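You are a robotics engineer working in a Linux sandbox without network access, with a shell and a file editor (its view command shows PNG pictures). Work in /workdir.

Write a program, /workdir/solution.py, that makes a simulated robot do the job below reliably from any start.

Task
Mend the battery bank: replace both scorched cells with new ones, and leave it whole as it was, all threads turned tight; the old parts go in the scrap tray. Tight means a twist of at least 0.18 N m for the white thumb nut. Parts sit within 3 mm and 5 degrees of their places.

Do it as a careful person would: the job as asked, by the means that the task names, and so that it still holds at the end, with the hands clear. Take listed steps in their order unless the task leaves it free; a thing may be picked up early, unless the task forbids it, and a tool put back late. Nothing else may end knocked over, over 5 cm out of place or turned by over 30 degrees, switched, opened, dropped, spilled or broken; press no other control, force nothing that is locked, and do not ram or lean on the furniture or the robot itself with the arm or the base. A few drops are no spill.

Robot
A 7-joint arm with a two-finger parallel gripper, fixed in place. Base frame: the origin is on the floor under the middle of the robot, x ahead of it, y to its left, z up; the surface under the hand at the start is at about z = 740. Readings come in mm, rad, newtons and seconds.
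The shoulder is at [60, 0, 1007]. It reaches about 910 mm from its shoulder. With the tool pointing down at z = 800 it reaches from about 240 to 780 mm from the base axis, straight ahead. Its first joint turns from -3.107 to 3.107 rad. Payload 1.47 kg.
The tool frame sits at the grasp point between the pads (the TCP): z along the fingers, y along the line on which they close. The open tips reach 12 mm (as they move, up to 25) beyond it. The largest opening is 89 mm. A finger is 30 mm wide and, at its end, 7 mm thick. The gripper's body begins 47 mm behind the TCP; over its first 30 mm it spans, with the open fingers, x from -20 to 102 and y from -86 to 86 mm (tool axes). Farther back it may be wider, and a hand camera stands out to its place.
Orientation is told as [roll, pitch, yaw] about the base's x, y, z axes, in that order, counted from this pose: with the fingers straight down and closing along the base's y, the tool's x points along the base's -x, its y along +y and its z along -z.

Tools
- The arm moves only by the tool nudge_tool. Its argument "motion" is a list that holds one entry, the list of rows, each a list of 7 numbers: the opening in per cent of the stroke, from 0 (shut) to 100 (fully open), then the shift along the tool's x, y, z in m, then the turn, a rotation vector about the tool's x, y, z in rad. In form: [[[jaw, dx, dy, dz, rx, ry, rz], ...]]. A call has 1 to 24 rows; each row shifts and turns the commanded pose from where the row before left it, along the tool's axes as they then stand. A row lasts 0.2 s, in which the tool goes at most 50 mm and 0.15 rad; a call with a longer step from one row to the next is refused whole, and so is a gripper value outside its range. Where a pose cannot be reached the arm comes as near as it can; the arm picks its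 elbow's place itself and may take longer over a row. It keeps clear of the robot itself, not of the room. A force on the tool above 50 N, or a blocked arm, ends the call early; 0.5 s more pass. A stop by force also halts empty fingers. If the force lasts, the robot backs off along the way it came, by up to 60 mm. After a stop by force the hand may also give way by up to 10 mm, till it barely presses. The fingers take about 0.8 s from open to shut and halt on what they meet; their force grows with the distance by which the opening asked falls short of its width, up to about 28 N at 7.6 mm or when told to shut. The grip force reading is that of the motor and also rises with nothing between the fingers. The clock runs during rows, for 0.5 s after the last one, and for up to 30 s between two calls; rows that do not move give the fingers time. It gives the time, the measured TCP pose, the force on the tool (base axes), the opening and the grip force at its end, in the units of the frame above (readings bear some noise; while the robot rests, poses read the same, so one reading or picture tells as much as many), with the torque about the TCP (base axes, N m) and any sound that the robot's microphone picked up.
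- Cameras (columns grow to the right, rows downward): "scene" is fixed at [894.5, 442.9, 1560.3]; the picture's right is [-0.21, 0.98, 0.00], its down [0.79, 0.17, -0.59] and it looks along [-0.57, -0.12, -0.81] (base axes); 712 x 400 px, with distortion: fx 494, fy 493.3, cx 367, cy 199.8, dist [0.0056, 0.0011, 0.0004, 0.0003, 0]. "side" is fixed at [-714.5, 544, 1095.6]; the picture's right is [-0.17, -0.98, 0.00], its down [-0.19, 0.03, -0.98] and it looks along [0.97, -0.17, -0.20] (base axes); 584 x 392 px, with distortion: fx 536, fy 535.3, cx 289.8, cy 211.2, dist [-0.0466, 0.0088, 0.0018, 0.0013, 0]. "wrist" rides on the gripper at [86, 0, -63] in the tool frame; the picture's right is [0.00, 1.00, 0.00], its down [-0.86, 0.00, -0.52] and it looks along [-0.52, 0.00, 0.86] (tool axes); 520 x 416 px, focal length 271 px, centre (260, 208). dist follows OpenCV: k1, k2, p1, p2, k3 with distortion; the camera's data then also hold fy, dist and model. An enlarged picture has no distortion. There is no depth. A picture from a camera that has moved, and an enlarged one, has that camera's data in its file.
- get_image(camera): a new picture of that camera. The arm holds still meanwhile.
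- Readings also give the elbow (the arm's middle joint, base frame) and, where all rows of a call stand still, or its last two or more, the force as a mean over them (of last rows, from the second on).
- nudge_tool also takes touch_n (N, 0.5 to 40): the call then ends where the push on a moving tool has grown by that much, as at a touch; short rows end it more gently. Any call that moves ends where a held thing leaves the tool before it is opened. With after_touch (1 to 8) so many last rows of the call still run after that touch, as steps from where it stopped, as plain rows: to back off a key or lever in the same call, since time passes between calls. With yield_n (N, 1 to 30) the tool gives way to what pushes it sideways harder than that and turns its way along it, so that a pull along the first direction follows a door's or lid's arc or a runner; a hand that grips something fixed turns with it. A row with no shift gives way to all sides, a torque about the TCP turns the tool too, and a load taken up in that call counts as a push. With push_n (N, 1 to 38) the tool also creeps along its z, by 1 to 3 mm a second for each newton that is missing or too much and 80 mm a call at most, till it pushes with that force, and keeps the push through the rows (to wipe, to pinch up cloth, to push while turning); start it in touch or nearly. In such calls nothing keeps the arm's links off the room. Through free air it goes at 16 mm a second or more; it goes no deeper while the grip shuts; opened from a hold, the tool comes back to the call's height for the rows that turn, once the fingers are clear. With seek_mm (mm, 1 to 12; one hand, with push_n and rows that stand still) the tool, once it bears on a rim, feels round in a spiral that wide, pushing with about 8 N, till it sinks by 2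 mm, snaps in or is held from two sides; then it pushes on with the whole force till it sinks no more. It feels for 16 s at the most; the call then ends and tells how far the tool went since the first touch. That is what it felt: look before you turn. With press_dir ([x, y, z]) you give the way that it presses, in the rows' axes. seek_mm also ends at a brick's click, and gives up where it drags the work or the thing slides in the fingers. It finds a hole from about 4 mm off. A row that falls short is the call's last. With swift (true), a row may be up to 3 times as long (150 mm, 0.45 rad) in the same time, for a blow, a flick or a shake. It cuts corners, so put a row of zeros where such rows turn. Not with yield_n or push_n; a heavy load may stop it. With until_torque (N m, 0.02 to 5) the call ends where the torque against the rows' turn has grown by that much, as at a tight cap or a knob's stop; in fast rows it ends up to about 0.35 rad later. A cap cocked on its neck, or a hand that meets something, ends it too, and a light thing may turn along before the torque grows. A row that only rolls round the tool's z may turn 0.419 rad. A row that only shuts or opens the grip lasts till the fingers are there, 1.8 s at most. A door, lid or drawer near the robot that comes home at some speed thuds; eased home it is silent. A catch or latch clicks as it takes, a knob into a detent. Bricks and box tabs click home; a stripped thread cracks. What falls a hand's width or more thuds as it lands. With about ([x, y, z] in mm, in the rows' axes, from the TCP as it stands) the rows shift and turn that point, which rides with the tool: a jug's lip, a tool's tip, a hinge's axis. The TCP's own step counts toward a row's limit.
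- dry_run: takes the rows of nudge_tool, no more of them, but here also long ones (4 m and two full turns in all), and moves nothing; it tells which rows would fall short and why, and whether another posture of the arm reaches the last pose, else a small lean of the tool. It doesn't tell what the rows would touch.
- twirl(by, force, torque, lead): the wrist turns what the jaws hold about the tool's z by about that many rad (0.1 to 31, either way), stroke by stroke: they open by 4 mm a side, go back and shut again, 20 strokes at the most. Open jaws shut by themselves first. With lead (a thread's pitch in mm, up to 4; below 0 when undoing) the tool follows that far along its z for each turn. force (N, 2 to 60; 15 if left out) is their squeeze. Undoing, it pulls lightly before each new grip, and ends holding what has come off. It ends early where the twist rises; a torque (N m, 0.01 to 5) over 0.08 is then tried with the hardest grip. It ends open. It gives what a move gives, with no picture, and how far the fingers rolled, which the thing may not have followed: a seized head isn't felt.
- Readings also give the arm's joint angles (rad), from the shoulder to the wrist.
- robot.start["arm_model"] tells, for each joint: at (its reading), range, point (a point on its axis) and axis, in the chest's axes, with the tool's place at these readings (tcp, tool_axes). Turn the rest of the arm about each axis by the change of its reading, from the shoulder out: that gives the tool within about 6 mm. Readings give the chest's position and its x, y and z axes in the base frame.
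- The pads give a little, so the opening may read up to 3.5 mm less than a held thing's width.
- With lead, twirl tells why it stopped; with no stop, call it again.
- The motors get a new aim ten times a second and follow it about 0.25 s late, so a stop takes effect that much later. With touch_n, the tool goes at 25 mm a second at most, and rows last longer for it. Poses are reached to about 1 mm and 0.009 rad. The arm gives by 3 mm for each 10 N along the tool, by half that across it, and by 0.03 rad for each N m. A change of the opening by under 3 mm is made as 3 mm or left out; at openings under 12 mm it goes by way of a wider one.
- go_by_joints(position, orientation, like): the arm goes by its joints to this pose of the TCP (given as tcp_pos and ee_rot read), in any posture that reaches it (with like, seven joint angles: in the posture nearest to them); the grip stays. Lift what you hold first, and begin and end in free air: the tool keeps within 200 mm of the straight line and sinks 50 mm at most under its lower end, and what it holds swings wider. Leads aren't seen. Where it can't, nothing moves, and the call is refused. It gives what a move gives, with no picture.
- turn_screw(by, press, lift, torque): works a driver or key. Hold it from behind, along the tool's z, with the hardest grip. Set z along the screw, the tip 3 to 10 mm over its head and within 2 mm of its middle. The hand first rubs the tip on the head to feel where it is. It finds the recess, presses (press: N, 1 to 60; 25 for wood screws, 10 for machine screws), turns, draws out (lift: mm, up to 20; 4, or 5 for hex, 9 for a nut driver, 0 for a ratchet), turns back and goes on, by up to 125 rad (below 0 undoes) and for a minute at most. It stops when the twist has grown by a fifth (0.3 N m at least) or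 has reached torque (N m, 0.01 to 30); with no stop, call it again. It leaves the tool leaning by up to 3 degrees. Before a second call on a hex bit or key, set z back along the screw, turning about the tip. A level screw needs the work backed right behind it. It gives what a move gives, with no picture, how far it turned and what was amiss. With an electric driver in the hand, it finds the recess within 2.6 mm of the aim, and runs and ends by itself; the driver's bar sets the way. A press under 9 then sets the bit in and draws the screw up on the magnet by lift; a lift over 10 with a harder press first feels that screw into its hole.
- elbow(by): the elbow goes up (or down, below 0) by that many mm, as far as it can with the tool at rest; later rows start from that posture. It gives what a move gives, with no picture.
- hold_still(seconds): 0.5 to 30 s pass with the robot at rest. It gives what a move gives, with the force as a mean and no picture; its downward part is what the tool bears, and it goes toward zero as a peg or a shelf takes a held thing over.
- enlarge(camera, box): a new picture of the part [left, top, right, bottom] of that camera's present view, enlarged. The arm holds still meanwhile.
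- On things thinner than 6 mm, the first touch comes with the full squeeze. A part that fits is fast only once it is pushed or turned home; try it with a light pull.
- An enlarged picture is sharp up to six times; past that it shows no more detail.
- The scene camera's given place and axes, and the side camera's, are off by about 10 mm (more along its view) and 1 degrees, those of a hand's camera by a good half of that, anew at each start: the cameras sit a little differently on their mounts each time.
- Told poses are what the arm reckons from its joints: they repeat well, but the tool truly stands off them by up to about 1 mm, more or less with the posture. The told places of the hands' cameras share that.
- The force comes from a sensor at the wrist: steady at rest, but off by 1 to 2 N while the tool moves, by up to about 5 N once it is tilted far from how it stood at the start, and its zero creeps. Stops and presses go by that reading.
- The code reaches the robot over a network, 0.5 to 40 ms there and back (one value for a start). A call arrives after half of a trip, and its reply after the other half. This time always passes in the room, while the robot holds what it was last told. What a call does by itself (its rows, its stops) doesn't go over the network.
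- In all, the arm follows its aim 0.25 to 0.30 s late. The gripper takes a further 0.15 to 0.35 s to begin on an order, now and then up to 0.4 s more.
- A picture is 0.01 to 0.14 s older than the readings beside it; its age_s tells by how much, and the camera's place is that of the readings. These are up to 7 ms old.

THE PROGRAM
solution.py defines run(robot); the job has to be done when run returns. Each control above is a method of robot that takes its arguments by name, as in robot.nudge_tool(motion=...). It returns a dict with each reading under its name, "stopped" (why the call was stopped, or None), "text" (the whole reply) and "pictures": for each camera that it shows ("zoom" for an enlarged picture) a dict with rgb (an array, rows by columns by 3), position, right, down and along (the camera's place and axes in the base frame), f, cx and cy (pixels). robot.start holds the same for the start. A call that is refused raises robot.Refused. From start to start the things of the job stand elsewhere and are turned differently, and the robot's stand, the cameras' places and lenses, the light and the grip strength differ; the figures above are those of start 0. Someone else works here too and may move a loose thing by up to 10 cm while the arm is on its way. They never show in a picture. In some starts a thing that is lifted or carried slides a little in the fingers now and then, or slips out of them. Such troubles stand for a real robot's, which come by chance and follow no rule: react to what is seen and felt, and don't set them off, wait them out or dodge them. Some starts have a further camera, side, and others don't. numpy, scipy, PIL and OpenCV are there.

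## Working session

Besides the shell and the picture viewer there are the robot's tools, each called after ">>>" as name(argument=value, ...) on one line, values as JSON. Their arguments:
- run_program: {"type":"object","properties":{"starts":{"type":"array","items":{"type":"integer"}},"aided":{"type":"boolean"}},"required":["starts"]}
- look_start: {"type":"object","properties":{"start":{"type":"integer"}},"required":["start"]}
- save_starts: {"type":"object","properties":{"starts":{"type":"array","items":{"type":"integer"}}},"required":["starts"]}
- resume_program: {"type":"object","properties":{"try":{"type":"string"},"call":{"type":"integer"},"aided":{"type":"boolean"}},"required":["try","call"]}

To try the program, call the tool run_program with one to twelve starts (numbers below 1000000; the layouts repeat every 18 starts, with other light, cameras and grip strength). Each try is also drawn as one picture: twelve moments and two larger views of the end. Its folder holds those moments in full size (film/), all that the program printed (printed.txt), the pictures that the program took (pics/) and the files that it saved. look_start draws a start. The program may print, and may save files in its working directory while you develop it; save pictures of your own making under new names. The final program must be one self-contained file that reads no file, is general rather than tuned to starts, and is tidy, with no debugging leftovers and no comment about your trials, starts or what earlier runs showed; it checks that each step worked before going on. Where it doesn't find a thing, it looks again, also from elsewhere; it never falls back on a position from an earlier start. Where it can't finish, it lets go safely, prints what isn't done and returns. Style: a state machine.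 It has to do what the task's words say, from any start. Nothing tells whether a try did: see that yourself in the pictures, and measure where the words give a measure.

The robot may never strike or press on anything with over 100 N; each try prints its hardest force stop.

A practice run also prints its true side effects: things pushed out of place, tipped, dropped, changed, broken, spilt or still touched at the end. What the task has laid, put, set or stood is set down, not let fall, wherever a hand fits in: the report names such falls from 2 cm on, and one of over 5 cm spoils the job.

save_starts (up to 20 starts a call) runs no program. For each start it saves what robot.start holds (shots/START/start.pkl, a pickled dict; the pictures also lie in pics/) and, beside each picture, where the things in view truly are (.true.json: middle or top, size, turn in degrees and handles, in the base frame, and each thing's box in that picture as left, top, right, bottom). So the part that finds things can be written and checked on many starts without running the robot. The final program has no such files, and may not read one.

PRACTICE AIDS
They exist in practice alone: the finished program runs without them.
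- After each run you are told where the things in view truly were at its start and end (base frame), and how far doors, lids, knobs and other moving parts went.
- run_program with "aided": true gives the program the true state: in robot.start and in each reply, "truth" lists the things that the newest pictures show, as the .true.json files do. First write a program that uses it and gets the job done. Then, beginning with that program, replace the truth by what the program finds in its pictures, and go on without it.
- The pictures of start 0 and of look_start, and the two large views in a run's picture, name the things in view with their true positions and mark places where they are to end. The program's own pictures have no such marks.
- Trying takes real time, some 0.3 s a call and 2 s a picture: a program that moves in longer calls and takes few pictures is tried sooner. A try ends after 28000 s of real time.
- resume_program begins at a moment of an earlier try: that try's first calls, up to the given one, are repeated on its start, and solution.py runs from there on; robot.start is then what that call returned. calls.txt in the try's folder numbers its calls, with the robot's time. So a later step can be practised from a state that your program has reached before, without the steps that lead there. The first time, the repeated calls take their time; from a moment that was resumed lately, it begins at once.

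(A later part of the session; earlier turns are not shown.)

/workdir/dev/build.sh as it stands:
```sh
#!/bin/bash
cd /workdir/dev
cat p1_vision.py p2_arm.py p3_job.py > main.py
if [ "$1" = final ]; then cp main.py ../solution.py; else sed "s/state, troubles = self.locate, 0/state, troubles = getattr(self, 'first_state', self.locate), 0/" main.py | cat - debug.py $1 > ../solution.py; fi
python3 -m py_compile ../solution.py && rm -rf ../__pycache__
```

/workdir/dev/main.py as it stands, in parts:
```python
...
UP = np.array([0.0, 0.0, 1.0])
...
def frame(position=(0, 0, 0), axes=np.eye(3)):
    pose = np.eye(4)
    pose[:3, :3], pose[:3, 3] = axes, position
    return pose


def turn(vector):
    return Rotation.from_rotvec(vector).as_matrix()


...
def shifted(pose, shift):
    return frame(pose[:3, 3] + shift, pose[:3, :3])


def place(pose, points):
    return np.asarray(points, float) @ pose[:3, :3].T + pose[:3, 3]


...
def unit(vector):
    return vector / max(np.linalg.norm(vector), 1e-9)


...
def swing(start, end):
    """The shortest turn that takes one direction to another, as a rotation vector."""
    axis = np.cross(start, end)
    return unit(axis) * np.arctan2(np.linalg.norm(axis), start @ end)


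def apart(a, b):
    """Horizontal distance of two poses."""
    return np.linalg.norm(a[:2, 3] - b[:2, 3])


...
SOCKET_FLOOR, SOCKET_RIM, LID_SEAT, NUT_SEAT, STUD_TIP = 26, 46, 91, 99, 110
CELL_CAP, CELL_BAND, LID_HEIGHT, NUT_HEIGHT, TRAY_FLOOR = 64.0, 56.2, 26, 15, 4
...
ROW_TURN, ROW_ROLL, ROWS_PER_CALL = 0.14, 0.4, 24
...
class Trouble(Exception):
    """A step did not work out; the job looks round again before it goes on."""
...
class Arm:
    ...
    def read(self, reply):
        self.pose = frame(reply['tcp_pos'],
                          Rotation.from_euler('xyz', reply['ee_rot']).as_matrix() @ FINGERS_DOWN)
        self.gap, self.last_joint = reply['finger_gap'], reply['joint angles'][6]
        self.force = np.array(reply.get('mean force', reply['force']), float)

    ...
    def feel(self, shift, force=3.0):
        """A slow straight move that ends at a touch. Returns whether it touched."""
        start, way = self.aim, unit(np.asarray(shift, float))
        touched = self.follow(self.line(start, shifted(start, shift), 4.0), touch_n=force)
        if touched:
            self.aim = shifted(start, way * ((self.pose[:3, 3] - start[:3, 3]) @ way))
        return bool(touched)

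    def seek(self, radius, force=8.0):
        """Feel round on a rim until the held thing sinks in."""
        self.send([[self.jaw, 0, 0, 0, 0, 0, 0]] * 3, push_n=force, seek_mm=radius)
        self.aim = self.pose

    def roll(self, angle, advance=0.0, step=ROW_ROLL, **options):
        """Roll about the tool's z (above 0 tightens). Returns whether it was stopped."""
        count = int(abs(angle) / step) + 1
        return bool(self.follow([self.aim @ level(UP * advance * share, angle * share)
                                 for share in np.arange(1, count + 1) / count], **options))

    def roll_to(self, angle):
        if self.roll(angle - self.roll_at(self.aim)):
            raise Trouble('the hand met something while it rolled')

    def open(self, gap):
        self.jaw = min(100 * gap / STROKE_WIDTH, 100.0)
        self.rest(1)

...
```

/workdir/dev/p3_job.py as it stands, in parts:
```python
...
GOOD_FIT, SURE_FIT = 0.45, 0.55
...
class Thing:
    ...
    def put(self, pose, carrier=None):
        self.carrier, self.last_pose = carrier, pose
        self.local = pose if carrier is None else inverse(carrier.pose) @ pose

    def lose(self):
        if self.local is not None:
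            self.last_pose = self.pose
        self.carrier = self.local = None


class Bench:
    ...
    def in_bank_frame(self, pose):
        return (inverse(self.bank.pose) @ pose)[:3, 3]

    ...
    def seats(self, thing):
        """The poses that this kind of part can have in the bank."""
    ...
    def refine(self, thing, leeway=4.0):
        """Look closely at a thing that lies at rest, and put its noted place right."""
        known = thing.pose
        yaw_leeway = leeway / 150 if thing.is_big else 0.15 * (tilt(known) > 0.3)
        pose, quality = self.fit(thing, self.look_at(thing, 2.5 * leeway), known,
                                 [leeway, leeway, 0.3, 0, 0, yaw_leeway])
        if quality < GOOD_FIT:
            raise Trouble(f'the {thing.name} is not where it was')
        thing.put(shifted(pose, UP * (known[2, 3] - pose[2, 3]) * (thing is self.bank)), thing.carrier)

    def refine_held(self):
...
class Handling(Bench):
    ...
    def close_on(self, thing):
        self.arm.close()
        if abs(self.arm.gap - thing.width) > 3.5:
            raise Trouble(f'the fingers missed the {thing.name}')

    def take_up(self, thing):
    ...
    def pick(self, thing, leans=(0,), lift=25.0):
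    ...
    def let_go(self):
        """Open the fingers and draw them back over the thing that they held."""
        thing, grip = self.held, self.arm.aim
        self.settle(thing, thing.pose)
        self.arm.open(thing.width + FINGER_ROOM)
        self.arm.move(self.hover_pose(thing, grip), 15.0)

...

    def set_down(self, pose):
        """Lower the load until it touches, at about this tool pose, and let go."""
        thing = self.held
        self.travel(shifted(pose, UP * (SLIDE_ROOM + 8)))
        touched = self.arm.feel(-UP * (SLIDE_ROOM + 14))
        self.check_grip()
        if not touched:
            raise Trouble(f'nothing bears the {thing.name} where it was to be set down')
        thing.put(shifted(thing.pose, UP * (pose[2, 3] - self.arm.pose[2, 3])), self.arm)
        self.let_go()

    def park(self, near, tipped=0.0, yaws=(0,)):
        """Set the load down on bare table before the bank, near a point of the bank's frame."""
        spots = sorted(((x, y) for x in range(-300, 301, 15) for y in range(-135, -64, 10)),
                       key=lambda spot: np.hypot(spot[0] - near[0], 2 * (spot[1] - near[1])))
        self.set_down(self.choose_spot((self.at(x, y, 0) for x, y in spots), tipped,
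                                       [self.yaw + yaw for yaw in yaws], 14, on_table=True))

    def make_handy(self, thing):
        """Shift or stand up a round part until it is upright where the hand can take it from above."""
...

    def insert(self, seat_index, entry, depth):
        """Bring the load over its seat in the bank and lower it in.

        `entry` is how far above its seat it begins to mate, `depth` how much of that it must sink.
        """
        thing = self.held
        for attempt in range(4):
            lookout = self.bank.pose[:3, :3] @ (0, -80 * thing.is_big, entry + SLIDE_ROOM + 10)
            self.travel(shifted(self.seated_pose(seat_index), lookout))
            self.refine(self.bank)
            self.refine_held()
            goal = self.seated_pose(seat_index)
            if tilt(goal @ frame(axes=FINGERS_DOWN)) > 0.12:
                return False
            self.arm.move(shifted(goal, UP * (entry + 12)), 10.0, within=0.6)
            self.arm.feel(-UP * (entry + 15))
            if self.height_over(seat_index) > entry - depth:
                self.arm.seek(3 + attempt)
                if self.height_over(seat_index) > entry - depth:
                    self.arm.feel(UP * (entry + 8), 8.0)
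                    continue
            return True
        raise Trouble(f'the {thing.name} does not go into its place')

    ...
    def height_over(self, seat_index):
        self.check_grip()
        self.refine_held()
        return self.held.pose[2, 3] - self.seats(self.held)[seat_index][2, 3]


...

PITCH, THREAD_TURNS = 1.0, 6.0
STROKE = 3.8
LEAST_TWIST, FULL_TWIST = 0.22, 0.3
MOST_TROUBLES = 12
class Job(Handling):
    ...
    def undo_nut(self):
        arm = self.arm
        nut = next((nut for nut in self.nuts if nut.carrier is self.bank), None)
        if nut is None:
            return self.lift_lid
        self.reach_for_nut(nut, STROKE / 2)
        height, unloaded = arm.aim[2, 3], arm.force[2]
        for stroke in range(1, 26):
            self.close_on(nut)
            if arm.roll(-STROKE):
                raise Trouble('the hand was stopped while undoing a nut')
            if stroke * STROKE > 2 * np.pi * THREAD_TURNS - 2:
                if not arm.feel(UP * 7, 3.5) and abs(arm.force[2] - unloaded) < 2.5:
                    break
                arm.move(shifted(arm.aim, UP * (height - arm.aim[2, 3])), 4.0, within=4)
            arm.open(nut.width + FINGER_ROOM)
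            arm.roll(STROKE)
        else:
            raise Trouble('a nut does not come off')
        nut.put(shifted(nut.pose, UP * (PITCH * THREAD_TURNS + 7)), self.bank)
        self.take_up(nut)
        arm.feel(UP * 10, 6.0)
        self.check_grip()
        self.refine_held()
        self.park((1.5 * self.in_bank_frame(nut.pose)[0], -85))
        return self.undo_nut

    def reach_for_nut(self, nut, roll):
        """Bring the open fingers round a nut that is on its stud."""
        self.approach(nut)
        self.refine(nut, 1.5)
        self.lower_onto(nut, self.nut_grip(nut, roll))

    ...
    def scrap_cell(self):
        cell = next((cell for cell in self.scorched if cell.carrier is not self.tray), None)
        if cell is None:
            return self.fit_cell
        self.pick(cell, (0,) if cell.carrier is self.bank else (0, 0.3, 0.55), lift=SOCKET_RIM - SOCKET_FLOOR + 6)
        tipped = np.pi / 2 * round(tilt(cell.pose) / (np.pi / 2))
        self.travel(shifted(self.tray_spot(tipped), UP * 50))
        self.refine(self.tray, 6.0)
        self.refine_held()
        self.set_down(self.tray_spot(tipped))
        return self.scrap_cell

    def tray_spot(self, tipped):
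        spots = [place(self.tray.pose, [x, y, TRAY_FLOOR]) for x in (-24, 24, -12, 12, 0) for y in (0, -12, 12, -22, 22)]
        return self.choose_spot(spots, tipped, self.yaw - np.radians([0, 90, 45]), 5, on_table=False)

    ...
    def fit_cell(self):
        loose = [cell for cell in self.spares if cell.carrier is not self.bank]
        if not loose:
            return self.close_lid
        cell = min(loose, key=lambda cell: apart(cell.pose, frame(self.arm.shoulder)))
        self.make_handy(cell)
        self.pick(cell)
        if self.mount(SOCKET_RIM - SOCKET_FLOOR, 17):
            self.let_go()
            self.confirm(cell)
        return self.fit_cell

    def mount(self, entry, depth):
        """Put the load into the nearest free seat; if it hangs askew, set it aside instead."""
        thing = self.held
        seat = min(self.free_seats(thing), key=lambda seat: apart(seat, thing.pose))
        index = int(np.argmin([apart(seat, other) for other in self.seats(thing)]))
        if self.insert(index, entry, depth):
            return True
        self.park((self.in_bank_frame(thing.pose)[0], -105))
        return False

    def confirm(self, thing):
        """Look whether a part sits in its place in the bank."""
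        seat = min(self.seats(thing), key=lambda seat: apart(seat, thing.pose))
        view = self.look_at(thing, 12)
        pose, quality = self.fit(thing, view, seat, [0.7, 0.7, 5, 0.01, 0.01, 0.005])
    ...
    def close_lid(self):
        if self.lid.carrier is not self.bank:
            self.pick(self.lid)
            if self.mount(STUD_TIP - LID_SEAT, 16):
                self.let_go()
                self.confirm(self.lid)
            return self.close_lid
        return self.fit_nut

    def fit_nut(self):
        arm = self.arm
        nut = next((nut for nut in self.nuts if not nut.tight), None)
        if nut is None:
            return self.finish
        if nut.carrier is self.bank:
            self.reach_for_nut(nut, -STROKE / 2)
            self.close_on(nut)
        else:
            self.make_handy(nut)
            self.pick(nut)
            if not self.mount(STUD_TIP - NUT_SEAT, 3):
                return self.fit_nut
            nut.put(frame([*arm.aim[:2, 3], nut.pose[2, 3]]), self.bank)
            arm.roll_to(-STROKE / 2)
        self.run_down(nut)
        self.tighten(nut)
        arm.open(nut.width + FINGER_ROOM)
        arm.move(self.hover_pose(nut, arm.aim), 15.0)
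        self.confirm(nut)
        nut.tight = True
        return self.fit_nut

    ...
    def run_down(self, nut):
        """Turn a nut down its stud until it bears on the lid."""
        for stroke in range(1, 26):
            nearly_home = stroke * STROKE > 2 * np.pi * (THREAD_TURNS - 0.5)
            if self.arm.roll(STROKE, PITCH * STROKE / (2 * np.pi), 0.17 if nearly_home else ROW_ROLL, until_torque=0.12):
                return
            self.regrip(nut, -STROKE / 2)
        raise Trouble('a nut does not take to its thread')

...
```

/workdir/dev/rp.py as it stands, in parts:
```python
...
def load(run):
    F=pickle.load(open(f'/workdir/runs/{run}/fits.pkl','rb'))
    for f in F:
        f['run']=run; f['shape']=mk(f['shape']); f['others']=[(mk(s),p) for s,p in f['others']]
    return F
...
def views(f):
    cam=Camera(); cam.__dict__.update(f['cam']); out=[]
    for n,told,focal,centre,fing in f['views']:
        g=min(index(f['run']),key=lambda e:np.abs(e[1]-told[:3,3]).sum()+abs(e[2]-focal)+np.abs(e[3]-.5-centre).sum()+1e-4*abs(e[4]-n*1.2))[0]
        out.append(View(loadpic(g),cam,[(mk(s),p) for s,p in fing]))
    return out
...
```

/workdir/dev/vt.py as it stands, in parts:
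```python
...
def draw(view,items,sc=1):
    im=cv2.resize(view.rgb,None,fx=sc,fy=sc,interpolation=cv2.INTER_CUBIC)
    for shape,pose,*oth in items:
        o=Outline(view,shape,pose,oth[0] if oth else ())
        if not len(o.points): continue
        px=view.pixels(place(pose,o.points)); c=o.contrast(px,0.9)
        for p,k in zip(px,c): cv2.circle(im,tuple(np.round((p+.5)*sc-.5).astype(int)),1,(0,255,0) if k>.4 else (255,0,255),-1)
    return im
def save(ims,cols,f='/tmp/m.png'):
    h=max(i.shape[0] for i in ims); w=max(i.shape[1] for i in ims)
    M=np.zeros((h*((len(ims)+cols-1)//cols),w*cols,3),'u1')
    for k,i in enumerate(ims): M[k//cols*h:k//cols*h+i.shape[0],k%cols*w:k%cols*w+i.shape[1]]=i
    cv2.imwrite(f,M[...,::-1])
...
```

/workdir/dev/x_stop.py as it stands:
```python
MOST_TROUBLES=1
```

```bash
cd /workdir/dev; python3 - <<'E'
s=open('p3_job.py').read()
def rep(a,b):
    global s
    assert s.count(a)==1,(s.count(a),a)
    s=s.replace(a,b)
rep('''    def lose(self):''','''    def at_rest(self, pose, floor):
        """The pose, righted to the nearest quarter turn and brought down on a level floor."""
        axis, middle = pose[:3, 2], self.shape[0].middle
        righted = UP * np.sign(axis[2]) if abs(axis[2]) > 0.7 else unit(axis * (1, 1, 0))
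        pose = frame(place(pose, middle), turn(swing(axis, righted)) @ pose[:3, :3]) @ frame(-middle)
        return shifted(pose, UP * (floor - place(pose, self.hull)[:, 2].min()))

    def lose(self):''')
rep('''                                 [leeway, leeway, 0.3, 0, 0, yaw_leeway])''','''                                 [leeway, leeway, 0, 0, 0, yaw_leeway])''')
rep('''        thing.put(shifted(pose, UP * (known[2, 3] - pose[2, 3]) * (thing is self.bank)), thing.carrier)''','''        thing.put(pose, thing.carrier)''')
rep('''    def set_down(self, pose):
        """Lower the load until it touches, at about this tool pose, and let go."""''','''    def set_down(self, pose, floor):
        """Lower the load until it touches a level floor, at about this tool pose, and let go."""''')
rep('''        thing.put(shifted(thing.pose, UP * (pose[2, 3] - self.arm.pose[2, 3])), self.arm)''','''        thing.put(thing.at_rest(thing.pose, floor), self.arm)''')
rep('''[self.yaw + yaw for yaw in yaws], 14, on_table=True))''','''[self.yaw + yaw for yaw in yaws], 14, on_table=True), self.table)''')
rep('''        self.set_down(self.tray_spot(tipped))''','''        self.set_down(self.tray_spot(tipped), self.table + TRAY_FLOOR)''')
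rep('''        height, unloaded = arm.aim[2, 3], arm.force[2]
        for stroke in range(1, 26):
            self.close_on(nut)
            if arm.roll(-STROKE):
                raise Trouble('the hand was stopped while undoing a nut')
            if stroke * STROKE > 2 * np.pi * THREAD_TURNS - 2:
                if not arm.feel(UP * 7, 3.5) and abs(arm.force[2] - unloaded) < 2.5:
                    break
''','''        unloaded = arm.force[2]
        for stroke in range(1, 26):
            self.close_on(nut)
            if arm.roll(-STROKE, -LEAD * ((stroke - 1) * LEAD < THREAD_LENGTH)):
                raise Trouble('the hand was stopped while undoing a nut')
            if stroke * LEAD > THREAD_LENGTH:
                height = arm.aim[2, 3]
                if not arm.feel(UP * 7, 3.5) and abs(arm.force[2] - unloaded) < 2.5:
                    break
''')
rep('''UP * (PITCH * THREAD_TURNS + 7)''','''UP * (THREAD_LENGTH + 7)''')
rep('''PITCH, THREAD_TURNS = 1.0, 6.0
STROKE = 3.8
''','''PITCH, THREAD_LENGTH = 1.0, 6.0
STROKE = 3.8
LEAD = PITCH * STROKE / (2 * np.pi)
''')
rep('''        if self.mount(SOCKET_RIM - SOCKET_FLOOR, 17):
            self.let_go()
            self.confirm(cell)
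        return self.fit_cell

    def mount(self, entry, depth):
        """Put the load into the nearest free seat; if it hangs askew, set it aside instead."""
''','''        self.mount(SOCKET_RIM - SOCKET_FLOOR)
        return self.fit_cell

    def mount(self, entry, rest=0.0):
        """Put the load into the nearest free seat; if it hangs askew, set it aside instead.

        It begins to mate at `entry` above its seat and comes to rest at `rest` above it.
        """
''')
rep('''        if self.insert(index, entry, depth):
            return True
        self.park((self.in_bank_frame(thing.pose)[0], -105))
        return False

    def confirm(self, thing):
        """Look whether a part sits in its place in the bank."""
        seat = min(self.seats(thing), key=lambda seat: apart(seat, thing.pose))
''','''        if self.insert(index, entry, rest):
            self.let_go()
            self.confirm(thing, rest)
        else:
            self.park((self.in_bank_frame(thing.pose)[0], -105))

    def confirm(self, thing, rest=0.0):
        """Look whether a part sits in its place in the bank, or so far above it."""
        seat = shifted(min(self.seats(thing), key=lambda seat: apart(seat, thing.pose)), UP * rest)
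''')
rep('''            if self.mount(STUD_TIP - LID_SEAT, 16):
                self.let_go()
                self.confirm(self.lid)
''','''            self.mount(STUD_TIP - LID_SEAT)
''')
rep('''        if nut.carrier is self.bank:
            self.reach_for_nut(nut, -STROKE / 2)
            self.close_on(nut)
        else:
            self.make_handy(nut)
            self.pick(nut)
            if not self.mount(STUD_TIP - NUT_SEAT, 3):
                return self.fit_nut
            nut.put(frame([*arm.aim[:2, 3], nut.pose[2, 3]]), self.bank)
            arm.roll_to(-STROKE / 2)
        self.run_down(nut)''','''        if nut.carrier is not self.bank:
            self.make_handy(nut)
            self.pick(nut)
            self.mount(STUD_TIP - NUT_SEAT, THREAD_LENGTH)
            return self.fit_nut
        self.reach_for_nut(nut, -STROKE / 2)
        self.close_on(nut)
        self.run_down(nut)''')
rep('''            nearly_home = stroke * STROKE > 2 * np.pi * (THREAD_TURNS - 0.5)
            if self.arm.roll(STROKE, PITCH * STROKE / (2 * np.pi), 0.17 if nearly_home else ROW_ROLL, until_torque=0.12):''','''            nearly_home = stroke * LEAD > THREAD_LENGTH - PITCH
            if self.arm.roll(STROKE, LEAD, 0.17 if nearly_home else ROW_ROLL, until_torque=0.12):''')
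rep('''    def insert(self, seat_index, entry, depth):
        """Bring the load over its seat in the bank and lower it in.

        `entry` is how far above its seat it begins to mate, `depth` how much of that it must sink.
        """''','''    def insert(self, seat_index, entry, rest):
        """Bring the load over its seat and lower it in. Returns False if it hangs askew."""''')
rep('''            if self.height_over(seat_index) > entry - depth:
                self.arm.seek(3 + attempt)
                if self.height_over(seat_index) > entry - depth:''','''            if self.height_over(seat_index) > rest + 2.5:
                self.arm.seek(3 + attempt)
                if self.height_over(seat_index) > rest + 2.5:''')
rep('''        if abs(self.arm.gap - thing.width) > 3.5:
''','''        if abs(self.arm.gap - thing.width) > 3.5:
            thing.lose()
''')
rep('''        if quality < GOOD_FIT:
            raise Trouble(f'the {thing.name} is not where it was')''','''        if quality < GOOD_FIT:
            if thing in self.parts:
                thing.lose()
            raise Trouble(f'the {thing.name} is not where it was')''')
open('p3_job.py','w').write(s)
E
./build.sh x_stop.py
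```

```text
(no output)
```

>>> run_program(starts=[0,1,2], aided=true)

```text
start 0: the program ran to its end; ended at 692 s after 482 calls; force stops 0; side effects: none; picture: runs/020_start0/film.png
truly, at the start (base frame, mm): blue cell middle [378.0, 470.0, 798.0], turned -45.0 degrees; blue cell middle [566.0, 353.0, 772.0], turned 104.0 degrees; blue cell middle [414.0, 433.0, 798.0], turned -45.0 degrees; blue cell middle [433.0, 414.0, 798.0], turned -45.0 degrees; blue cell middle [622.0, 177.0, 772.0], turned 6.0 degrees; blue cell middle [470.0, 378.0, 798.0], turned -45.0 degrees; orange contact lid middle [424.0, 424.0, 844.0], turned -45.0 degrees; white thumb nut middle [354.0, 493.0, 846.0], turned -45.0 degrees; white thumb nut middle [493.0, 354.0, 846.0], turned -45.0 degrees; scorched cell middle [396.0, 451.0, 798.0], turned -45.0 degrees; scorched cell middle [451.0, 396.0, 798.0], turned -45.0 degrees; scrap tray top [268.0, 579.0, 744.0], turned -45.0 degrees; scrap tray middle [268.0, 579.0, 755.0], turned -45.0 degrees; white patch lead middle [47.0, 631.0, 742.0]; battery bank case middle [424.0, 424.0, 795.0], turned -45.0 degrees; yellow patch lead middle [125.0, 709.0, 742.0]
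truly, at the end (base frame, mm): blue cell middle [378.0, 469.0, 798.0], turned -45.0 degrees; blue cell middle [397.0, 451.0, 798.0], turned 103.0 degrees; blue cell middle [415.0, 432.0, 798.0], turned -45.0 degrees; blue cell middle [433.0, 414.0, 798.0], turned -45.0 degrees; blue cell middle [451.0, 396.0, 798.0], turned 6.0 degrees; blue cell middle [470.0, 377.0, 798.0], turned -45.0 degrees; orange contact lid middle [424.0, 423.0, 844.0], turned -45.0 degrees; white thumb nut middle [355.0, 493.0, 846.0], turned -79.0 degrees; white thumb nut middle [493.0, 354.0, 846.0], turned -64.0 degrees; scorched cell middle [285.0, 563.0, 776.0], turned -45.0 degrees; scorched cell middle [251.0, 595.0, 776.0], turned -45.0 degrees; scrap tray top [268.0, 579.0, 744.0], turned -45.0 degrees; cell holder middle [579.0, 268.0, 750.0], turned -45.0 degrees; battery bank case middle [424.0, 423.0, 795.0], turned -45.0 degrees; leaflet middle [645.0, 570.0, 873.0], turned -55.0 degrees
The battery bank is mended.

start 1: the program ran to its end; ended at 70 s after 73 calls; force stops 0; side effects: none; picture: runs/020_start1/film.png
truly, at the start (base frame, mm): blue cell middle [448.0, 399.0, 798.0], turned -45.0 degrees; blue cell middle [619.0, 270.0, 772.0], turned 28.0 degrees; blue cell middle [485.0, 362.0, 798.0], turned -45.0 degrees; blue cell middle [503.0, 344.0, 798.0], turned -45.0 degrees; blue cell middle [524.0, 443.0, 772.0], turned -27.0 degrees; blue cell middle [540.0, 307.0, 798.0], turned -45.0 degrees; orange contact lid middle [494.0, 353.0, 844.0], turned -45.0 degrees; white thumb nut middle [425.0, 422.0, 846.0], turned -45.0 degrees; white thumb nut middle [564.0, 284.0, 846.0], turned -45.0 degrees; scorched cell middle [467.0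, 380.0, 798.0], turned -45.0 degrees; scorched cell middle [522.0, 325.0, 798.0], turned -45.0 degrees; scrap tray top [339.0, 508.0, 744.0], turned -45.0 degrees; battery bank case middle [494.0, 353.0, 795.0], turned -45.0 degrees; scrap tray middle [339.0, 508.0, 755.0], turned -45.0 degrees; white patch lead middle [118.0, 560.0, 742.0]; yellow patch lead middle [195.0, 638.0, 742.0]
truly, at the end (base frame, mm): blue cell middle [448.0, 399.0, 798.0], turned -45.0 degrees; blue cell middle [619.0, 270.0, 772.0], turned 28.0 degrees; blue cell middle [485.0, 362.0, 798.0], turned -45.0 degrees; blue cell middle [503.0, 344.0, 798.0], turned -45.0 degrees; blue cell middle [524.0, 443.0, 772.0], turned -27.0 degrees; blue cell middle [540.0, 307.0, 798.0], turned -45.0 degrees; orange contact lid middle [494.0, 353.0, 844.0], turned -45.0 degrees; white thumb nut middle [425.0, 422.0, 846.0], turned -45.0 degrees; white thumb nut middle [564.0, 284.0, 846.0], turned -45.0 degrees; scorched cell middle [467.0, 380.0, 798.0], turned -45.0 degrees; scorched cell middle [522.0, 325.0, 798.0], turned -45.0 degrees; scrap tray top [339.0, 508.0, 744.0], turned -45.0 degrees; battery bank case middle [494.0, 353.0, 795.0], turned -45.0 degrees; cell holder middle [650.0, 197.0, 750.0], turned -45.0 degrees; leaflet middle [641.0, 571.0, 873.0], turned -45.0 degrees; scrap tray middle [339.0, 508.0, 755.0], turned -45.0 degrees
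calibrate: the views of the nuts do not agree
calibrate: the views of the nuts do not agree
The job is not finished: scorched cells not in the tray (2), new cells not in the bank (2), nuts not tightened (2).

start 2: the program ran to its end; ended at 731 s after 523 calls; force stops 0; side effects: none; picture: runs/020_start2/film.png
truly, at the start (base frame, mm): blue cell middle [307.0, 470.0, 798.0], turned -45.0 degrees; blue cell middle [441.0, 460.0, 772.0], turned -27.0 degrees; blue cell middle [344.0, 433.0, 798.0], turned -45.0 degrees; blue cell middle [362.0, 414.0, 798.0], turned -45.0 degrees; blue cell middle [614.0, 330.0, 772.0], turned 178.0 degrees; blue cell middle [399.0, 378.0, 798.0], turned -45.0 degrees; orange contact lid middle [353.0, 424.0, 844.0], turned -45.0 degrees; white thumb nut middle [284.0, 493.0, 846.0], turned -45.0 degrees; white thumb nut middle [422.0, 354.0, 846.0], turned -45.0 degrees; scorched cell middle [325.0, 451.0, 798.0], turned -45.0 degrees; scorched cell middle [380.0, 396.0, 798.0], turned -45.0 degrees; scrap tray top [197.0, 579.0, 744.0], turned -45.0 degrees; battery bank case middle [353.0, 424.0, 795.0], turned -45.0 degrees; cell holder middle [508.0, 268.0, 750.0], turned -45.0 degrees; leaflet middle [491.0, 622.0, 873.0], turned -50.0 degrees; scrap tray middle [197.0, 579.0, 755.0], turned -45.0 degrees
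truly, at the end (base frame, mm): blue cell middle [306.0, 469.0, 798.0], turned -46.0 degrees; blue cell middle [379.0, 394.0, 798.0], turned -27.0 degrees; blue cell middle [342.0, 431.0, 798.0], turned -46.0 degrees; blue cell middle [360.0, 413.0, 798.0], turned -46.0 degrees; blue cell middle [325.0, 450.0, 798.0], turned 178.0 degrees; blue cell middle [396.0, 375.0, 798.0], turned -46.0 degrees; orange contact lid middle [352.0, 422.0, 844.0], turned -46.0 degrees; white thumb nut middle [283.0, 493.0, 846.0], turned -86.0 degrees; white thumb nut middle [419.0, 352.0, 846.0], turned -72.0 degrees; scorched cell middle [182.0, 595.0, 776.0], turned -45.0 degrees; scorched cell middle [215.0, 565.0, 753.0], turned -125.0 degrees; scrap tray top [198.0, 579.0, 744.0], turned -45.0 degrees; cell holder middle [508.0, 268.0, 750.0], turned -45.0 degrees; battery bank case middle [351.0, 422.0, 795.0], turned -46.0 degrees; leaflet middle [491.0, 622.0, 873.0], turned -50.0 degrees
scrap_cell: the hand cannot get at the scorched cell
scrap_cell: the hand cannot get at the scorched cell
The job is not finished: scorched cells not in the tray (1).
```

```bash
cd /workdir/runs; grep -n "mount\|FIT\|PRINT" 020_start1/log.txt | head -24 | cut -c1-170; echo; awk '/^run_down/{f=1} f' 020_start0/log.txt | grep -v "n10  p\|n1  p" | head -50| cut -c1-170
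```

```text
8: FIT#9 calibrate thumb nut q0.30 at[-75.8,11.5,93.6] tilt0.0 d[22.2,11.5,-5.4] ERR[67.6,10.0,-4.9] ttilt 0
9: FIT#10 calibrate thumb nut q0.00 at[98.0,0.0,99.0] tilt0.0 d[0.0,0.0,0.0] ERR[45.6,-4.4,0.5] ttilt 0
12: FIT#13 calibrate thumb nut q0.17 at[-102.6,5.8,106.7] tilt0.0 d[-4.6,5.8,7.7] ERR[40.8,4.3,8.2] ttilt 0
13: FIT#14 calibrate thumb nut q0.24 at[106.9,13.8,99.6] tilt0.0 d[8.9,13.8,0.6] ERR[54.4,9.4,1.1] ttilt 0
16: FIT#17 calibrate thumb nut q0.34 at[89.1,-16.0,98.0] tilt0.0 d[-8.9,-16.0,-1.0] ERR[36.7,-20.4,-0.5] ttilt 0
19: FIT#20 calibrate thumb nut q0.10 at[95.5,13.3,93.9] tilt0.0 d[-2.5,13.3,-5.1] ERR[43.0,8.9,-4.6] ttilt 0
22: FIT#23 calibrate thumb nut q0.21 at[-84.9,-0.6,106.0] tilt0.0 d[13.1,-0.6,7.0] ERR[58.5,-2.1,7.5] ttilt 0
25: FIT#26 calibrate thumb nut q0.40 at[-100.9,-25.2,92.3] tilt0.0 d[-2.9,-25.2,-6.7] ERR[42.5,-26.7,-6.2] ttilt 0
26: FIT#27 calibrate thumb nut q0.58 at[73.3,12.4,88.6] tilt0.0 d[-24.7,12.4,-10.4] ERR[20.9,8.0,-9.9] ttilt 0
34:PRINT calibrate: the views of the nuts do not agree
45: FIT#46 calibrate thumb nut q0.18 at[-82.1,10.0,91.2] tilt0.0 d[15.9,10.0,-7.8] ERR[49.1,12.0,-7.1] ttilt 0
46: FIT#47 calibrate thumb nut q0.00 at[98.0,0.0,99.0] tilt0.0 d[0.0,0.0,0.0] ERR[33.3,-0.2,0.7] ttilt 0
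49: FIT#50 calibrate thumb nut q0.00 at[-98.0,0.0,99.0] tilt0.0 d[0.0,0.0,0.0] ERR[33.2,2.0,0.7] ttilt 0
50: FIT#51 calibrate thumb nut q0.34 at[85.1,2.6,108.3] tilt0.0 d[-12.9,2.6,9.3] ERR[20.4,2.4,10.0] ttilt 0
53: FIT#54 calibrate thumb nut q0.36 at[102.9,-18.7,87.1] tilt0.0 d[4.9,-18.7,-11.9] ERR[38.2,-19.0,-11.2] ttilt 0
56: FIT#57 calibrate thumb nut q0.35 at[90.8,18.1,92.6] tilt0.0 d[-7.2,18.1,-6.4] ERR[26.1,17.9,-5.7] ttilt 0
59: FIT#60 calibrate thumb nut q0.19 at[-100.2,-6.3,104.3] tilt0.0 d[-2.2,-6.3,5.3] ERR[30.9,-4.3,6.0] ttilt 0
62: FIT#63 calibrate thumb nut q0.36 at[-104.9,-29.6,92.7] tilt0.0 d[-6.9,-29.6,-6.3] ERR[26.2,-27.6,-5.6] ttilt 0
63: FIT#64 calibrate thumb nut q0.00 at[98.0,0.0,99.0] tilt0.0 d[0.0,0.0,0.0] ERR[33.3,-0.2,0.7] ttilt 0
66: FIT#67 calibrate thumb nut q0.23 at[-93.6,12.1,108.0] tilt0.0 d[4.4,12.1,9.0] ERR[37.5,14.1,9.7] ttilt 0
72:PRINT calibrate: the views of the nuts do not agree
74:PRINT The job is not finished: scorched cells not in the tray (2), new cells not in the bank (2), nuts not tightened (2).

run_down #327 t451 thumb nut
  #328 t454 n10 until_torque=0.12 p[-98.6,-0.3,126.3] q7 1.92 F[-2.6,1.6,-0.1] Mz0.00 gap24.9  
  #332 t461 n10 until_torque=0.12 p[-99.1,-0.2,126.1] q7 1.92 F[-2.9,-0.1,0.3] Mz-0.03 gap25.6  
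  #337 t470 n10 until_torque=0.12 p[-99.5,-0.2,125.8] q7 1.92 F[-3.2,1.2,-0.1] Mz0.01 gap25.6  
  #342 t478 n10 until_torque=0.12 p[-98.7,-0.2,125.8] q7 1.92 F[-3.1,0.9,1.0] Mz-0.03 gap25.6  
  #347 t487 n10 until_torque=0.12 p[-98.9,-0.3,125.6] q7 1.92 F[-2.5,0.9,0.0] Mz0.00 gap25.3  
  #353 t496 n10 until_torque=0.12 p[-98.5,-0.3,126.5] q7 1.92 F[-2.5,1.6,0.8] Mz-0.01 gap25.6  
  #357 t504 n10 until_torque=0.12 p[-98.9,-0.4,125.6] q7 1.92 F[-2.8,0.9,1.6] Mz-0.02 gap26.0  
  #362 t512 n10 until_torque=0.12 p[-98.5,-0.6,125.2] q7 1.93 F[-3.3,1.2,0.0] Mz0.00 gap25.6  
  #367 t523 n23 until_torque=0.12 p[-99.2,-0.4,125.6] q7 1.92 F[-3.7,-0.2,-0.2] Mz0.00 gap25.3  
  #372 t534 n23 until_torque=0.12 p[-99.2,-0.5,125.8] q7 1.70 F[-1.6,-0.5,-0.1] Mz-0.09 gap25.6 the torque grew by the amount asked 
tighten #372 t534 thumb nut
  #374 t538 n8  p[-99.6,-0.4,125.3] q7 -0.99 F[-0.5,0.0,-0.1] Mz-0.01 gap39.5  
  #377 t542 n24 until_torque=0.22 p[-97.8,-0.8,126.9] q7 -0.81 F[-0.9,0.5,0.0] Mz-0.15 gap25.6 the torque grew by the amount asked 
  #379 t544 n2  p[-97.6,-0.6,126.9] q7 -0.43 F[-0.5,-0.2,-0.1] Mz-0.01 gap39.5  
  #381 t547 n16 until_torque=0.3 p[-98.0,-0.8,127.0] q7 -0.32 F[-0.9,-0.2,0.0] Mz-0.13 gap25.3 the torque grew by the amount asked 
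  #383 t550 n4  p[-97.9,-0.6,176.8] q7 -0.34 F[-0.5,-0.2,-0.2] Mz-0.02 gap39.1  
 FIT#384 confirm thumb nut q1.00 at[-97.6,-0.1,99.1] tilt0.0 d[0.4,-0.1,0.1] ERR[1.2,0.7,0.6] ttilt 0
fit_nut #384 t550
make_handy #384 t550 thumb nut
pick #384 t550 thumb nut
  #386 t553 n8  p[150.4,-83.8,133.8] q7 -1.72 F[-0.4,-0.2,0.0] Mz-0.01 gap39.1  
  #387 t554 n2  p[149.4,-83.8,72.7] q7 -1.65 F[-0.4,-0.4,0.0] Mz0.00 gap39.1  
 FIT#388 refine thumb nut q0.98 at[146.1,-84.8,-0.0] tilt0.0 d[-3.8,-0.4,0.0] ERR[0.7,-0.7,0.5] ttilt 0
  #390 t558 n12 touch_n=4.0 p[146.6,-84.5,28.1] q7 -1.59 F[-0.5,-0.2,0.1] Mz0.00 gap39.1  
  #392 t561 n7 touch_n=6.0 p[146.3,-84.9,53.6] q7 -1.62 F[-0.4,-0.3,-0.1] Mz-0.01 gap25.6  
insert #392 t561
  #393 t562 n4  p[146.3,-84.7,120.2] q7 -1.69 F[-0.4,-0.3,-0.1] Mz-0.01 gap25.6  
  #394 t564 n5  p[98.2,-0.0,168.8] q7 -1.53 F[-0.4,-0.3,-0.1] Mz-0.01 gap25.6  
 FIT#396 refine battery bank q0.84 at[-0.4,0.2,0.0] tilt0.0 d[-0.4,0.2,0.0] ERR[0.1,-0.0,0.0] ttilt 0 dyaw -0.1
 FIT#397 refine_held thumb nut q0.61 at[98.9,0.0,139.5] tilt0.0 d[0.6,0.1,0.0] ERR[0.7,0.5,0.0] ttilt 0
 FIT#397 refine_held thumb nut q0.60 at[98.5,-0.0,139.8] tilt0.2 d[0.2,0.1,0.3] ERR[0.3,0.4,0.3] ttilt 0
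 FIT#397 refine_held thumb nut q0.85 at[102.6,0.0,136.6] tilt1.8 d[4.3,0.1,-2.9] ERR[4.1,0.5,-2.9] ttilt 0
  #398 t566 n2  p[95.5,-0.0,153.2] q7 -1.54 F[-0.4,-0.3,-0.1] Mz-0.02 gap25.6  
  #399 t567 n7 touch_n=3.0 p[95.1,-0.2,139.0] q7 -1.54 F[-0.5,-0.3,0.5] Mz-0.01 gap25.6 TOUCH 
 FIT#400 refine_held thumb nut q0.87 at[97.9,-0.2,107.9] tilt0.3 d[-0.1,-0.0,0.0] ERR[3.9,0.3,-2.6] ttilt 2
 FIT#400 refine_held thumb nut q0.87 at[97.9,-0.2,107.9] tilt0.3 d[-0.1,-0.0,0.1] ERR[3.9,0.3,-2.6] ttilt 2
 FIT#400 refine_held thumb nut q0.87 at[97.2,-0.2,108.5] tilt0.2 d[-0.8,-0.0,0.6] ERR[3.3,0.3,-2.0] ttilt 2
  #401 t574 n3 push_n=8.0 seek_mm=3 p[99.7,-1.1,133.4] q7 -1.55 F[-0.4,0.3,0.5] Mz-0.01 gap25.6 it sank and bears again, or is held from two sides the tool went since the
 FIT#402 refine_held thumb nut q0.91 at[102.0,-0.9,102.3] tilt0.1 d[-0.4,0.1,-0.0] ERR[3.8,-0.5,-2.2] ttilt 0
 FIT#402 refine_held thumb nut q0.91 at[102.3,-0.9,101.9] tilt0.3 d[-0.1,0.1,-0.3] ERR[4.1,-0.5,-2.6] ttilt 0
 FIT#402 refine_held thumb nut q0.88 at[102.2,-0.9,102.3] tilt1.9 d[-0.2,0.1,-0.0] ERR[3.7,-0.5,-2.2] ttilt 0
  #404 t577 n3  p[101.7,-1.2,178.6] q7 -1.57 F[-0.2,-0.1,0.0] Mz-0.02 gap39.5  
 FIT#405 confirm thumb nut q0.99 at[98.6,-0.5,105.8] tilt0.0 d[0.6,-0.5,0.8] ERR[0.4,-0.1,1.3] ttilt 0
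fit_nut #405 t577
 FIT#409 refine battery bank q0.82 at[0.6,-0.6,0.0] tilt0.0 d[0.6,-0.6,0.0] ERR[-0.0,0.0,0.0] ttilt 0 dyaw -0.4
 FIT#410 refine thumb nut q1.00 at[98.7,0.3,105.0] tilt0.0 d[0.7,0.3,0.0] ERR[1.0,-0.3,0.5] ttilt 0
  #411 t580 n2  p[99.0,0.4,177.7] q7 -1.75 F[-0.3,-0.2,-0.1] Mz0.00 gap39.5  
  #412 t583 n13 touch_n=4.0 p[99.4,0.4,126.7] q7 -1.72 F[-0.3,-0.3,0.1] Mz0.00 gap39.5  
run_down #413 t584 thumb nut
```

```bash
cd /workdir/runs; awk '/^scrap_cell/{f=1} /^fit_cell/{exit} f' 020_start2/log.txt | cut -c1-170; grep -c seek_mm 020_start*/log.txt; grep seek_mm 020_start2/log.txt | cut -c1-250
```

```text
scrap_cell #209 t295
pick #209 t295 scorched cell
  #210 t296 n1  p[-0.3,29.8,175.0] q7 -0.06 F[0.0,0.0,0.0] Mz-0.01 gap32.5  
  #211 t299 n12  p[39.0,-0.4,145.7] q7 -1.61 F[0.0,0.0,0.0] Mz0.00 gap32.5  
  #212 t300 n1  p[39.0,-0.4,145.7] q7 -1.61 F[0.1,-0.1,0.0] Mz0.00 gap32.5  
 FIT#213 refine battery bank q0.97 at[-0.3,0.1,0.0] tilt0.0 d[-0.3,0.1,0.0] ERR[-0.2,0.4,0.4] ttilt 0 dyaw -0.0
  #214 t301 n1  p[39.3,-0.4,145.7] q7 -1.61 F[0.1,0.0,0.1] Mz0.00 gap32.5  
  #215 t305 n18 touch_n=4.0 p[38.9,0.1,75.9] q7 -1.68 F[0.3,0.0,0.0] Mz0.00 gap32.5  
  #216 t306 n1  p[38.9,0.3,76.1] q7 -1.67 F[0.1,-0.1,0.1] Mz0.00 gap18.3  
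  #217 t308 n7 touch_n=6.0 p[39.3,0.6,102.0] q7 -1.64 F[0.1,0.0,-0.4] Mz0.00 gap18.3  
  #218 t309 n2  p[39.5,-0.3,123.8] q7 -1.62 F[0.1,-0.2,-0.5] Mz-0.01 gap18.3  
  #219 t311 n4  p[38.4,-72.2,123.2] q7 -1.48 F[0.1,0.1,-0.3] Mz0.00 gap18.3  
  #220 t312 n2  p[39.6,-72.0,100.0] q7 -1.52 F[0.2,0.0,-0.4] Mz0.00 gap18.3  
  #221 t314 n11  p[-197.4,-71.7,99.8] q7 -1.16 F[-0.1,-0.1,-0.5] Mz-0.01 gap18.3  
  #222 t315 n1  p[-195.7,-71.7,106.0] q7 -1.16 F[0.1,0.0,-0.6] Mz-0.01 gap18.3  
  #223 t317 n4  p[-196.9,-0.1,105.6] q7 -1.26 F[0.2,0.1,-0.5] Mz-0.01 gap18.3  
  #224 t317 n1  p[-195.4,0.9,104.7] q7 -1.26 F[0.1,0.0,-0.4] Mz0.00 gap18.3  
 FIT#225 refine scrap tray q0.57 at[-219.7,-0.8,0.0] tilt0.0 d[0.3,-0.8,0.0] ERR[-0.0,0.3,0.4] ttilt 0
 FIT#226 refine_held scorched cell q0.60 at[-195.1,1.0,54.4] tilt0.4 d[0.2,0.1,-0.2] ERR[-0.4,0.1,0.3] ttilt 0
 FIT#226 refine_held scorched cell q0.60 at[-194.8,1.0,54.3] tilt0.6 d[0.5,0.1,-0.3] ERR[-0.2,0.1,0.2] ttilt 0
 FIT#226 refine_held scorched cell q0.71 at[-183.3,1.0,60.6] tilt15.1 d[12.0,0.1,6.0] ERR[3.2,0.1,5.4] ttilt 0
set_down #226 t317
  #227 t318 n2  p[-195.3,-0.4,96.8] q7 -1.57 F[0.1,-0.1,-0.5] Mz0.00 gap18.3  
  #228 t319 n1  p[-195.5,-0.6,78.0] q7 -1.59 F[0.4,-0.3,-0.5] Mz-0.01 gap18.3  
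  #229 t322 n9 touch_n=3.0 p[-196.0,-1.0,54.3] q7 -1.63 F[0.3,0.0,0.0] Mz-0.01 gap18.3 TOUCH 
  #230 t323 n1  p[-196.0,-1.0,54.3] q7 -1.63 F[0.2,-0.1,-0.2] Mz-0.01 gap31.9  
  #231 t324 n5  p[-177.1,-0.8,123.6] q7 -1.57 F[0.1,0.2,-0.2] Mz-0.01 gap31.9  
scrap_cell #231 t324
pick #231 t324 scorched cell
  #232 t325 n1  p[-177.1,-0.7,123.6] q7 -1.57 F[0.2,0.0,-0.1] Mz0.00 gap31.9  
  #233 t326 n4  p[-38.7,-0.8,146.0] q7 -1.52 F[0.2,-0.1,-0.1] Mz-0.01 gap31.9  
  #234 t327 n1  p[-38.9,-0.3,146.2] q7 -1.52 F[0.1,-0.1,0.1] Mz0.00 gap31.9  
 FIT#235 refine battery bank q0.92 at[-0.4,-0.2,0.0] tilt0.0 d[-0.4,-0.2,0.0] ERR[-0.6,0.2,0.4] ttilt 0 dyaw 0.0
  #236 t328 n1  p[-38.6,-0.2,146.2] q7 -1.52 F[0.1,0.0,-0.1] Mz-0.01 gap31.9  
  #237 t332 n18 touch_n=4.0 p[-38.6,-0.3,76.2] q7 -1.61 F[0.1,0.1,0.2] Mz0.00 gap31.9  
  #238 t334 n1  p[-38.7,-0.2,76.3] q7 -1.61 F[0.2,0.0,0.3] Mz0.00 gap18.3  
  #239 t335 n7 touch_n=6.0 p[-39.2,-0.3,101.7] q7 -1.57 F[0.2,-0.2,-0.4] Mz-0.01 gap18.3  
  #240 t337 n2  p[-39.2,0.2,125.0] q7 -1.55 F[0.1,0.0,-0.4] Mz0.00 gap18.3  
  #241 t338 n4  p[-39.1,-71.8,124.0] q7 -1.38 F[0.2,-0.1,-0.5] Mz-0.01 gap18.3  
  #242 t339 n2  p[-38.7,-71.7,100.1] q7 -1.44 F[0.1,0.2,-0.3] Mz-0.01 gap18.3  
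  #243 t341 n10  p[-243.7,-71.8,98.8] q7 -1.15 F[0.1,0.0,-0.6] Mz-0.01 gap18.3  
  #244 t342 n1  p[-242.8,-71.8,106.5] q7 -1.14 F[0.4,-0.1,-0.4] Mz-0.01 gap18.3  
  #245 t344 n4  p[-243.1,-0.3,105.3] q7 -1.23 F[0.1,0.0,-0.3] Mz0.00 gap18.3  
  #246 t344 n1  p[-243.0,-0.3,104.0] q7 -1.23 F[0.3,0.0,-0.2] Mz0.00 gap18.3  
 FIT#247 refine scrap tray q0.47 at[-217.3,0.1,0.0] tilt0.0 d[2.1,0.6,0.0] ERR[1.3,0.2,0.4] ttilt 0
 FIT#248 refine_held scorched cell q0.82 at[-242.7,-0.3,53.7] tilt0.3 d[0.6,0.1,-0.0] ERR[-0.2,-0.1,-0.4] ttilt 0
 FIT#248 refine_held scorched cell q0.83 at[-242.6,-0.2,53.9] tilt0.7 d[0.7,0.1,0.2] ERR[-0.3,-0.1,-0.2] ttilt 0
 FIT#248 refine_held scorched cell q0.70 at[-246.2,-0.2,50.0] tilt7.1 d[-2.9,0.1,-3.7] ERR[0.4,-0.1,-4.4] ttilt 0
set_down #248 t344
  #249 t345 n1  p[-241.1,0.5,100.8] q7 -1.24 F[0.3,0.0,-0.4] Mz0.00 gap18.3  
  #250 t346 n1  p[-241.0,0.4,82.0] q7 -1.25 F[0.4,-0.1,-0.2] Mz0.00 gap18.3  
  #251 t348 n9 touch_n=3.0 p[-241.0,-0.3,54.0] q7 -1.26 F[0.1,0.1,0.6] Mz0.00 gap18.3 TOUCH 
  #252 t350 n1  p[-241.0,-0.3,54.0] q7 -1.26 F[0.0,0.0,0.1] Mz0.00 gap31.9  
  #253 t351 n5  p[-241.0,0.1,124.5] q7 -1.23 F[-0.1,0.3,0.5] Mz-0.01 gap31.9  
scrap_cell #253 t351
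020_start0/log.txt:1
020_start1/log.txt:0
020_start2/log.txt:3
  #271 t379 n3 push_n=8.0 seek_mm=3 p[40.1,-2.9,76.8] q7 -1.77 F[-1.4,-0.9,1.1] Mz0.00 gap18.3 it sank and bears again, or is held from two sides the tool went since the first touch: [-1.7, -2.6, 0.2]
  #340 t461 n3 push_n=8.0 seek_mm=3 p[-97.1,-0.2,132.8] q7 -1.49 F[0.3,-0.3,1.0] Mz-0.01 gap25.5 it sank and bears again, or is held from two sides the tool went since the first touch: [2.0, -2.5, -5.6]
  #429 t597 n3 push_n=8.0 seek_mm=3 p[97.5,-1.7,132.0] q7 -1.80 F[0.5,-0.3,0.4] Mz-0.02 gap26.1 it sank and bears again, or is held from two sides the tool went since the first touch: [0.4, -3.6, -5.5]
```

```bash
cd /workdir/dev; cat > t4.py <<'E'
exec(open('/workdir/dev/rp.py').read().split("if __name__")[0])
fs=[]
for run,n,k in (('020_start0',397,0),('020_start0',397,2),('020_start2',226,0),('020_start2',226,2),('020_start2',247,0)):
    fs.append([f for f in load(run) if f['n']==n][k])
ims=[]
for f in fs:
    v=views(f)[-1]; ims.append(draw(v,[(f['shape'],f['pose'],f['others'])],1))
import glob
ims.append(np.array(Image.open(sorted(glob.glob('/workdir/runs/020_start1/pics/*wrist.png'))[1]).convert('RGB')) if 'Image' in globals() else cv2.imread(sorted(glob.glob('/workdir/runs/020_start1/pics/*wrist.png'))[1])[...,::-1].copy())
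save(ims,3)
E
python3 t4.py; cat vt.py; ls ../runs/020_start1/pics | head -8; head -8 ../runs/020_start1/log.txt | cut -c1-150
```

```text
exec(open('/workdir/dev/p1_vision.py').read())
import pickle,json,glob,time
def truth(i):
    th={}
    for f in glob.glob(f'/workdir/shots/{i}/pics/*.true.json'):
        for t in json.load(open(f))['things']:
            c=t.get('centre') or t.get('top')
            if c: th[(t['name'],tuple(c))]=t
    return list(th.values())
def tool_of(r): return frame(r['tcp_pos'],Rotation.from_euler('xyz',r['ee_rot']).as_matrix()@FINGERS_DOWN)
def draw(view,items,sc=1):
    im=cv2.resize(view.rgb,None,fx=sc,fy=sc,interpolation=cv2.INTER_CUBIC)
    for shape,pose,*oth in items:
        o=Outline(view,shape,pose,oth[0] if oth else ())
        if not len(o.points): continue
        px=view.pixels(place(pose,o.points)); c=o.contrast(px,0.9)
        for p,k in zip(px,c): cv2.circle(im,tuple(np.round((p+.5)*sc-.5).astype(int)),1,(0,255,0) if k>.4 else (255,0,255),-1)
    return im
def save(ims,cols,f='/tmp/m.png'):
    h=max(i.shape[0] for i in ims); w=max(i.shape[1] for i in ims)
    M=np.zeros((h*((len(ims)+cols-1)//cols),w*cols,3),'u1')
    for k,i in enumerate(ims): M[k//cols*h:k//cols*h+i.shape[0],k%cols*w:k%cols*w+i.shape[1]]=i
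    cv2.imwrite(f,M[...,::-1])
def loadpic(f):
    d=json.load(open(f+'.json')); d=d.get('camera',d); d['rgb']=cv2.imread(f+'.png')[...,::-1].copy(); return d
000_scene.json
000_scene.png
000_side.json
000_side.png
000_wrist.json
000_wrist.png
002_wrist.json
002_wrist.png
locate #0 t0
  #1 t4 n19  p[477.7,334.0,1050.8] q7 -0.23 F[0.0,0.1,-0.1] Mz-0.01 gap88.9  
  #3 t6 n2  p[431.5,354.5,1050.9] q7 -0.08 F[0.0,-0.1,-0.4] Mz0.01 gap88.9  
  #5 t7 n3  p[378.0,409.4,1051.6] q7 -0.09 F[0.7,0.1,-0.3] Mz0.04 gap88.9  
calibrate #6 t7
  #7 t8 n6  p[-0.5,-30.1,224.5] q7 -0.16 F[0.7,0.4,0.0] Mz0.01 gap88.9  
  #8 t9 n1  p[0.0,-30.3,224.5] q7 -0.16 F[0.4,0.0,-0.5] Mz0.00 gap88.9  
 FIT#9 calibrate thumb nut q0.30 at[-75.8,11.5,93.6] tilt0.0 d[22.2,11.5,-5.4] ERR[67.6,10.0,-4.9] ttilt 0
```

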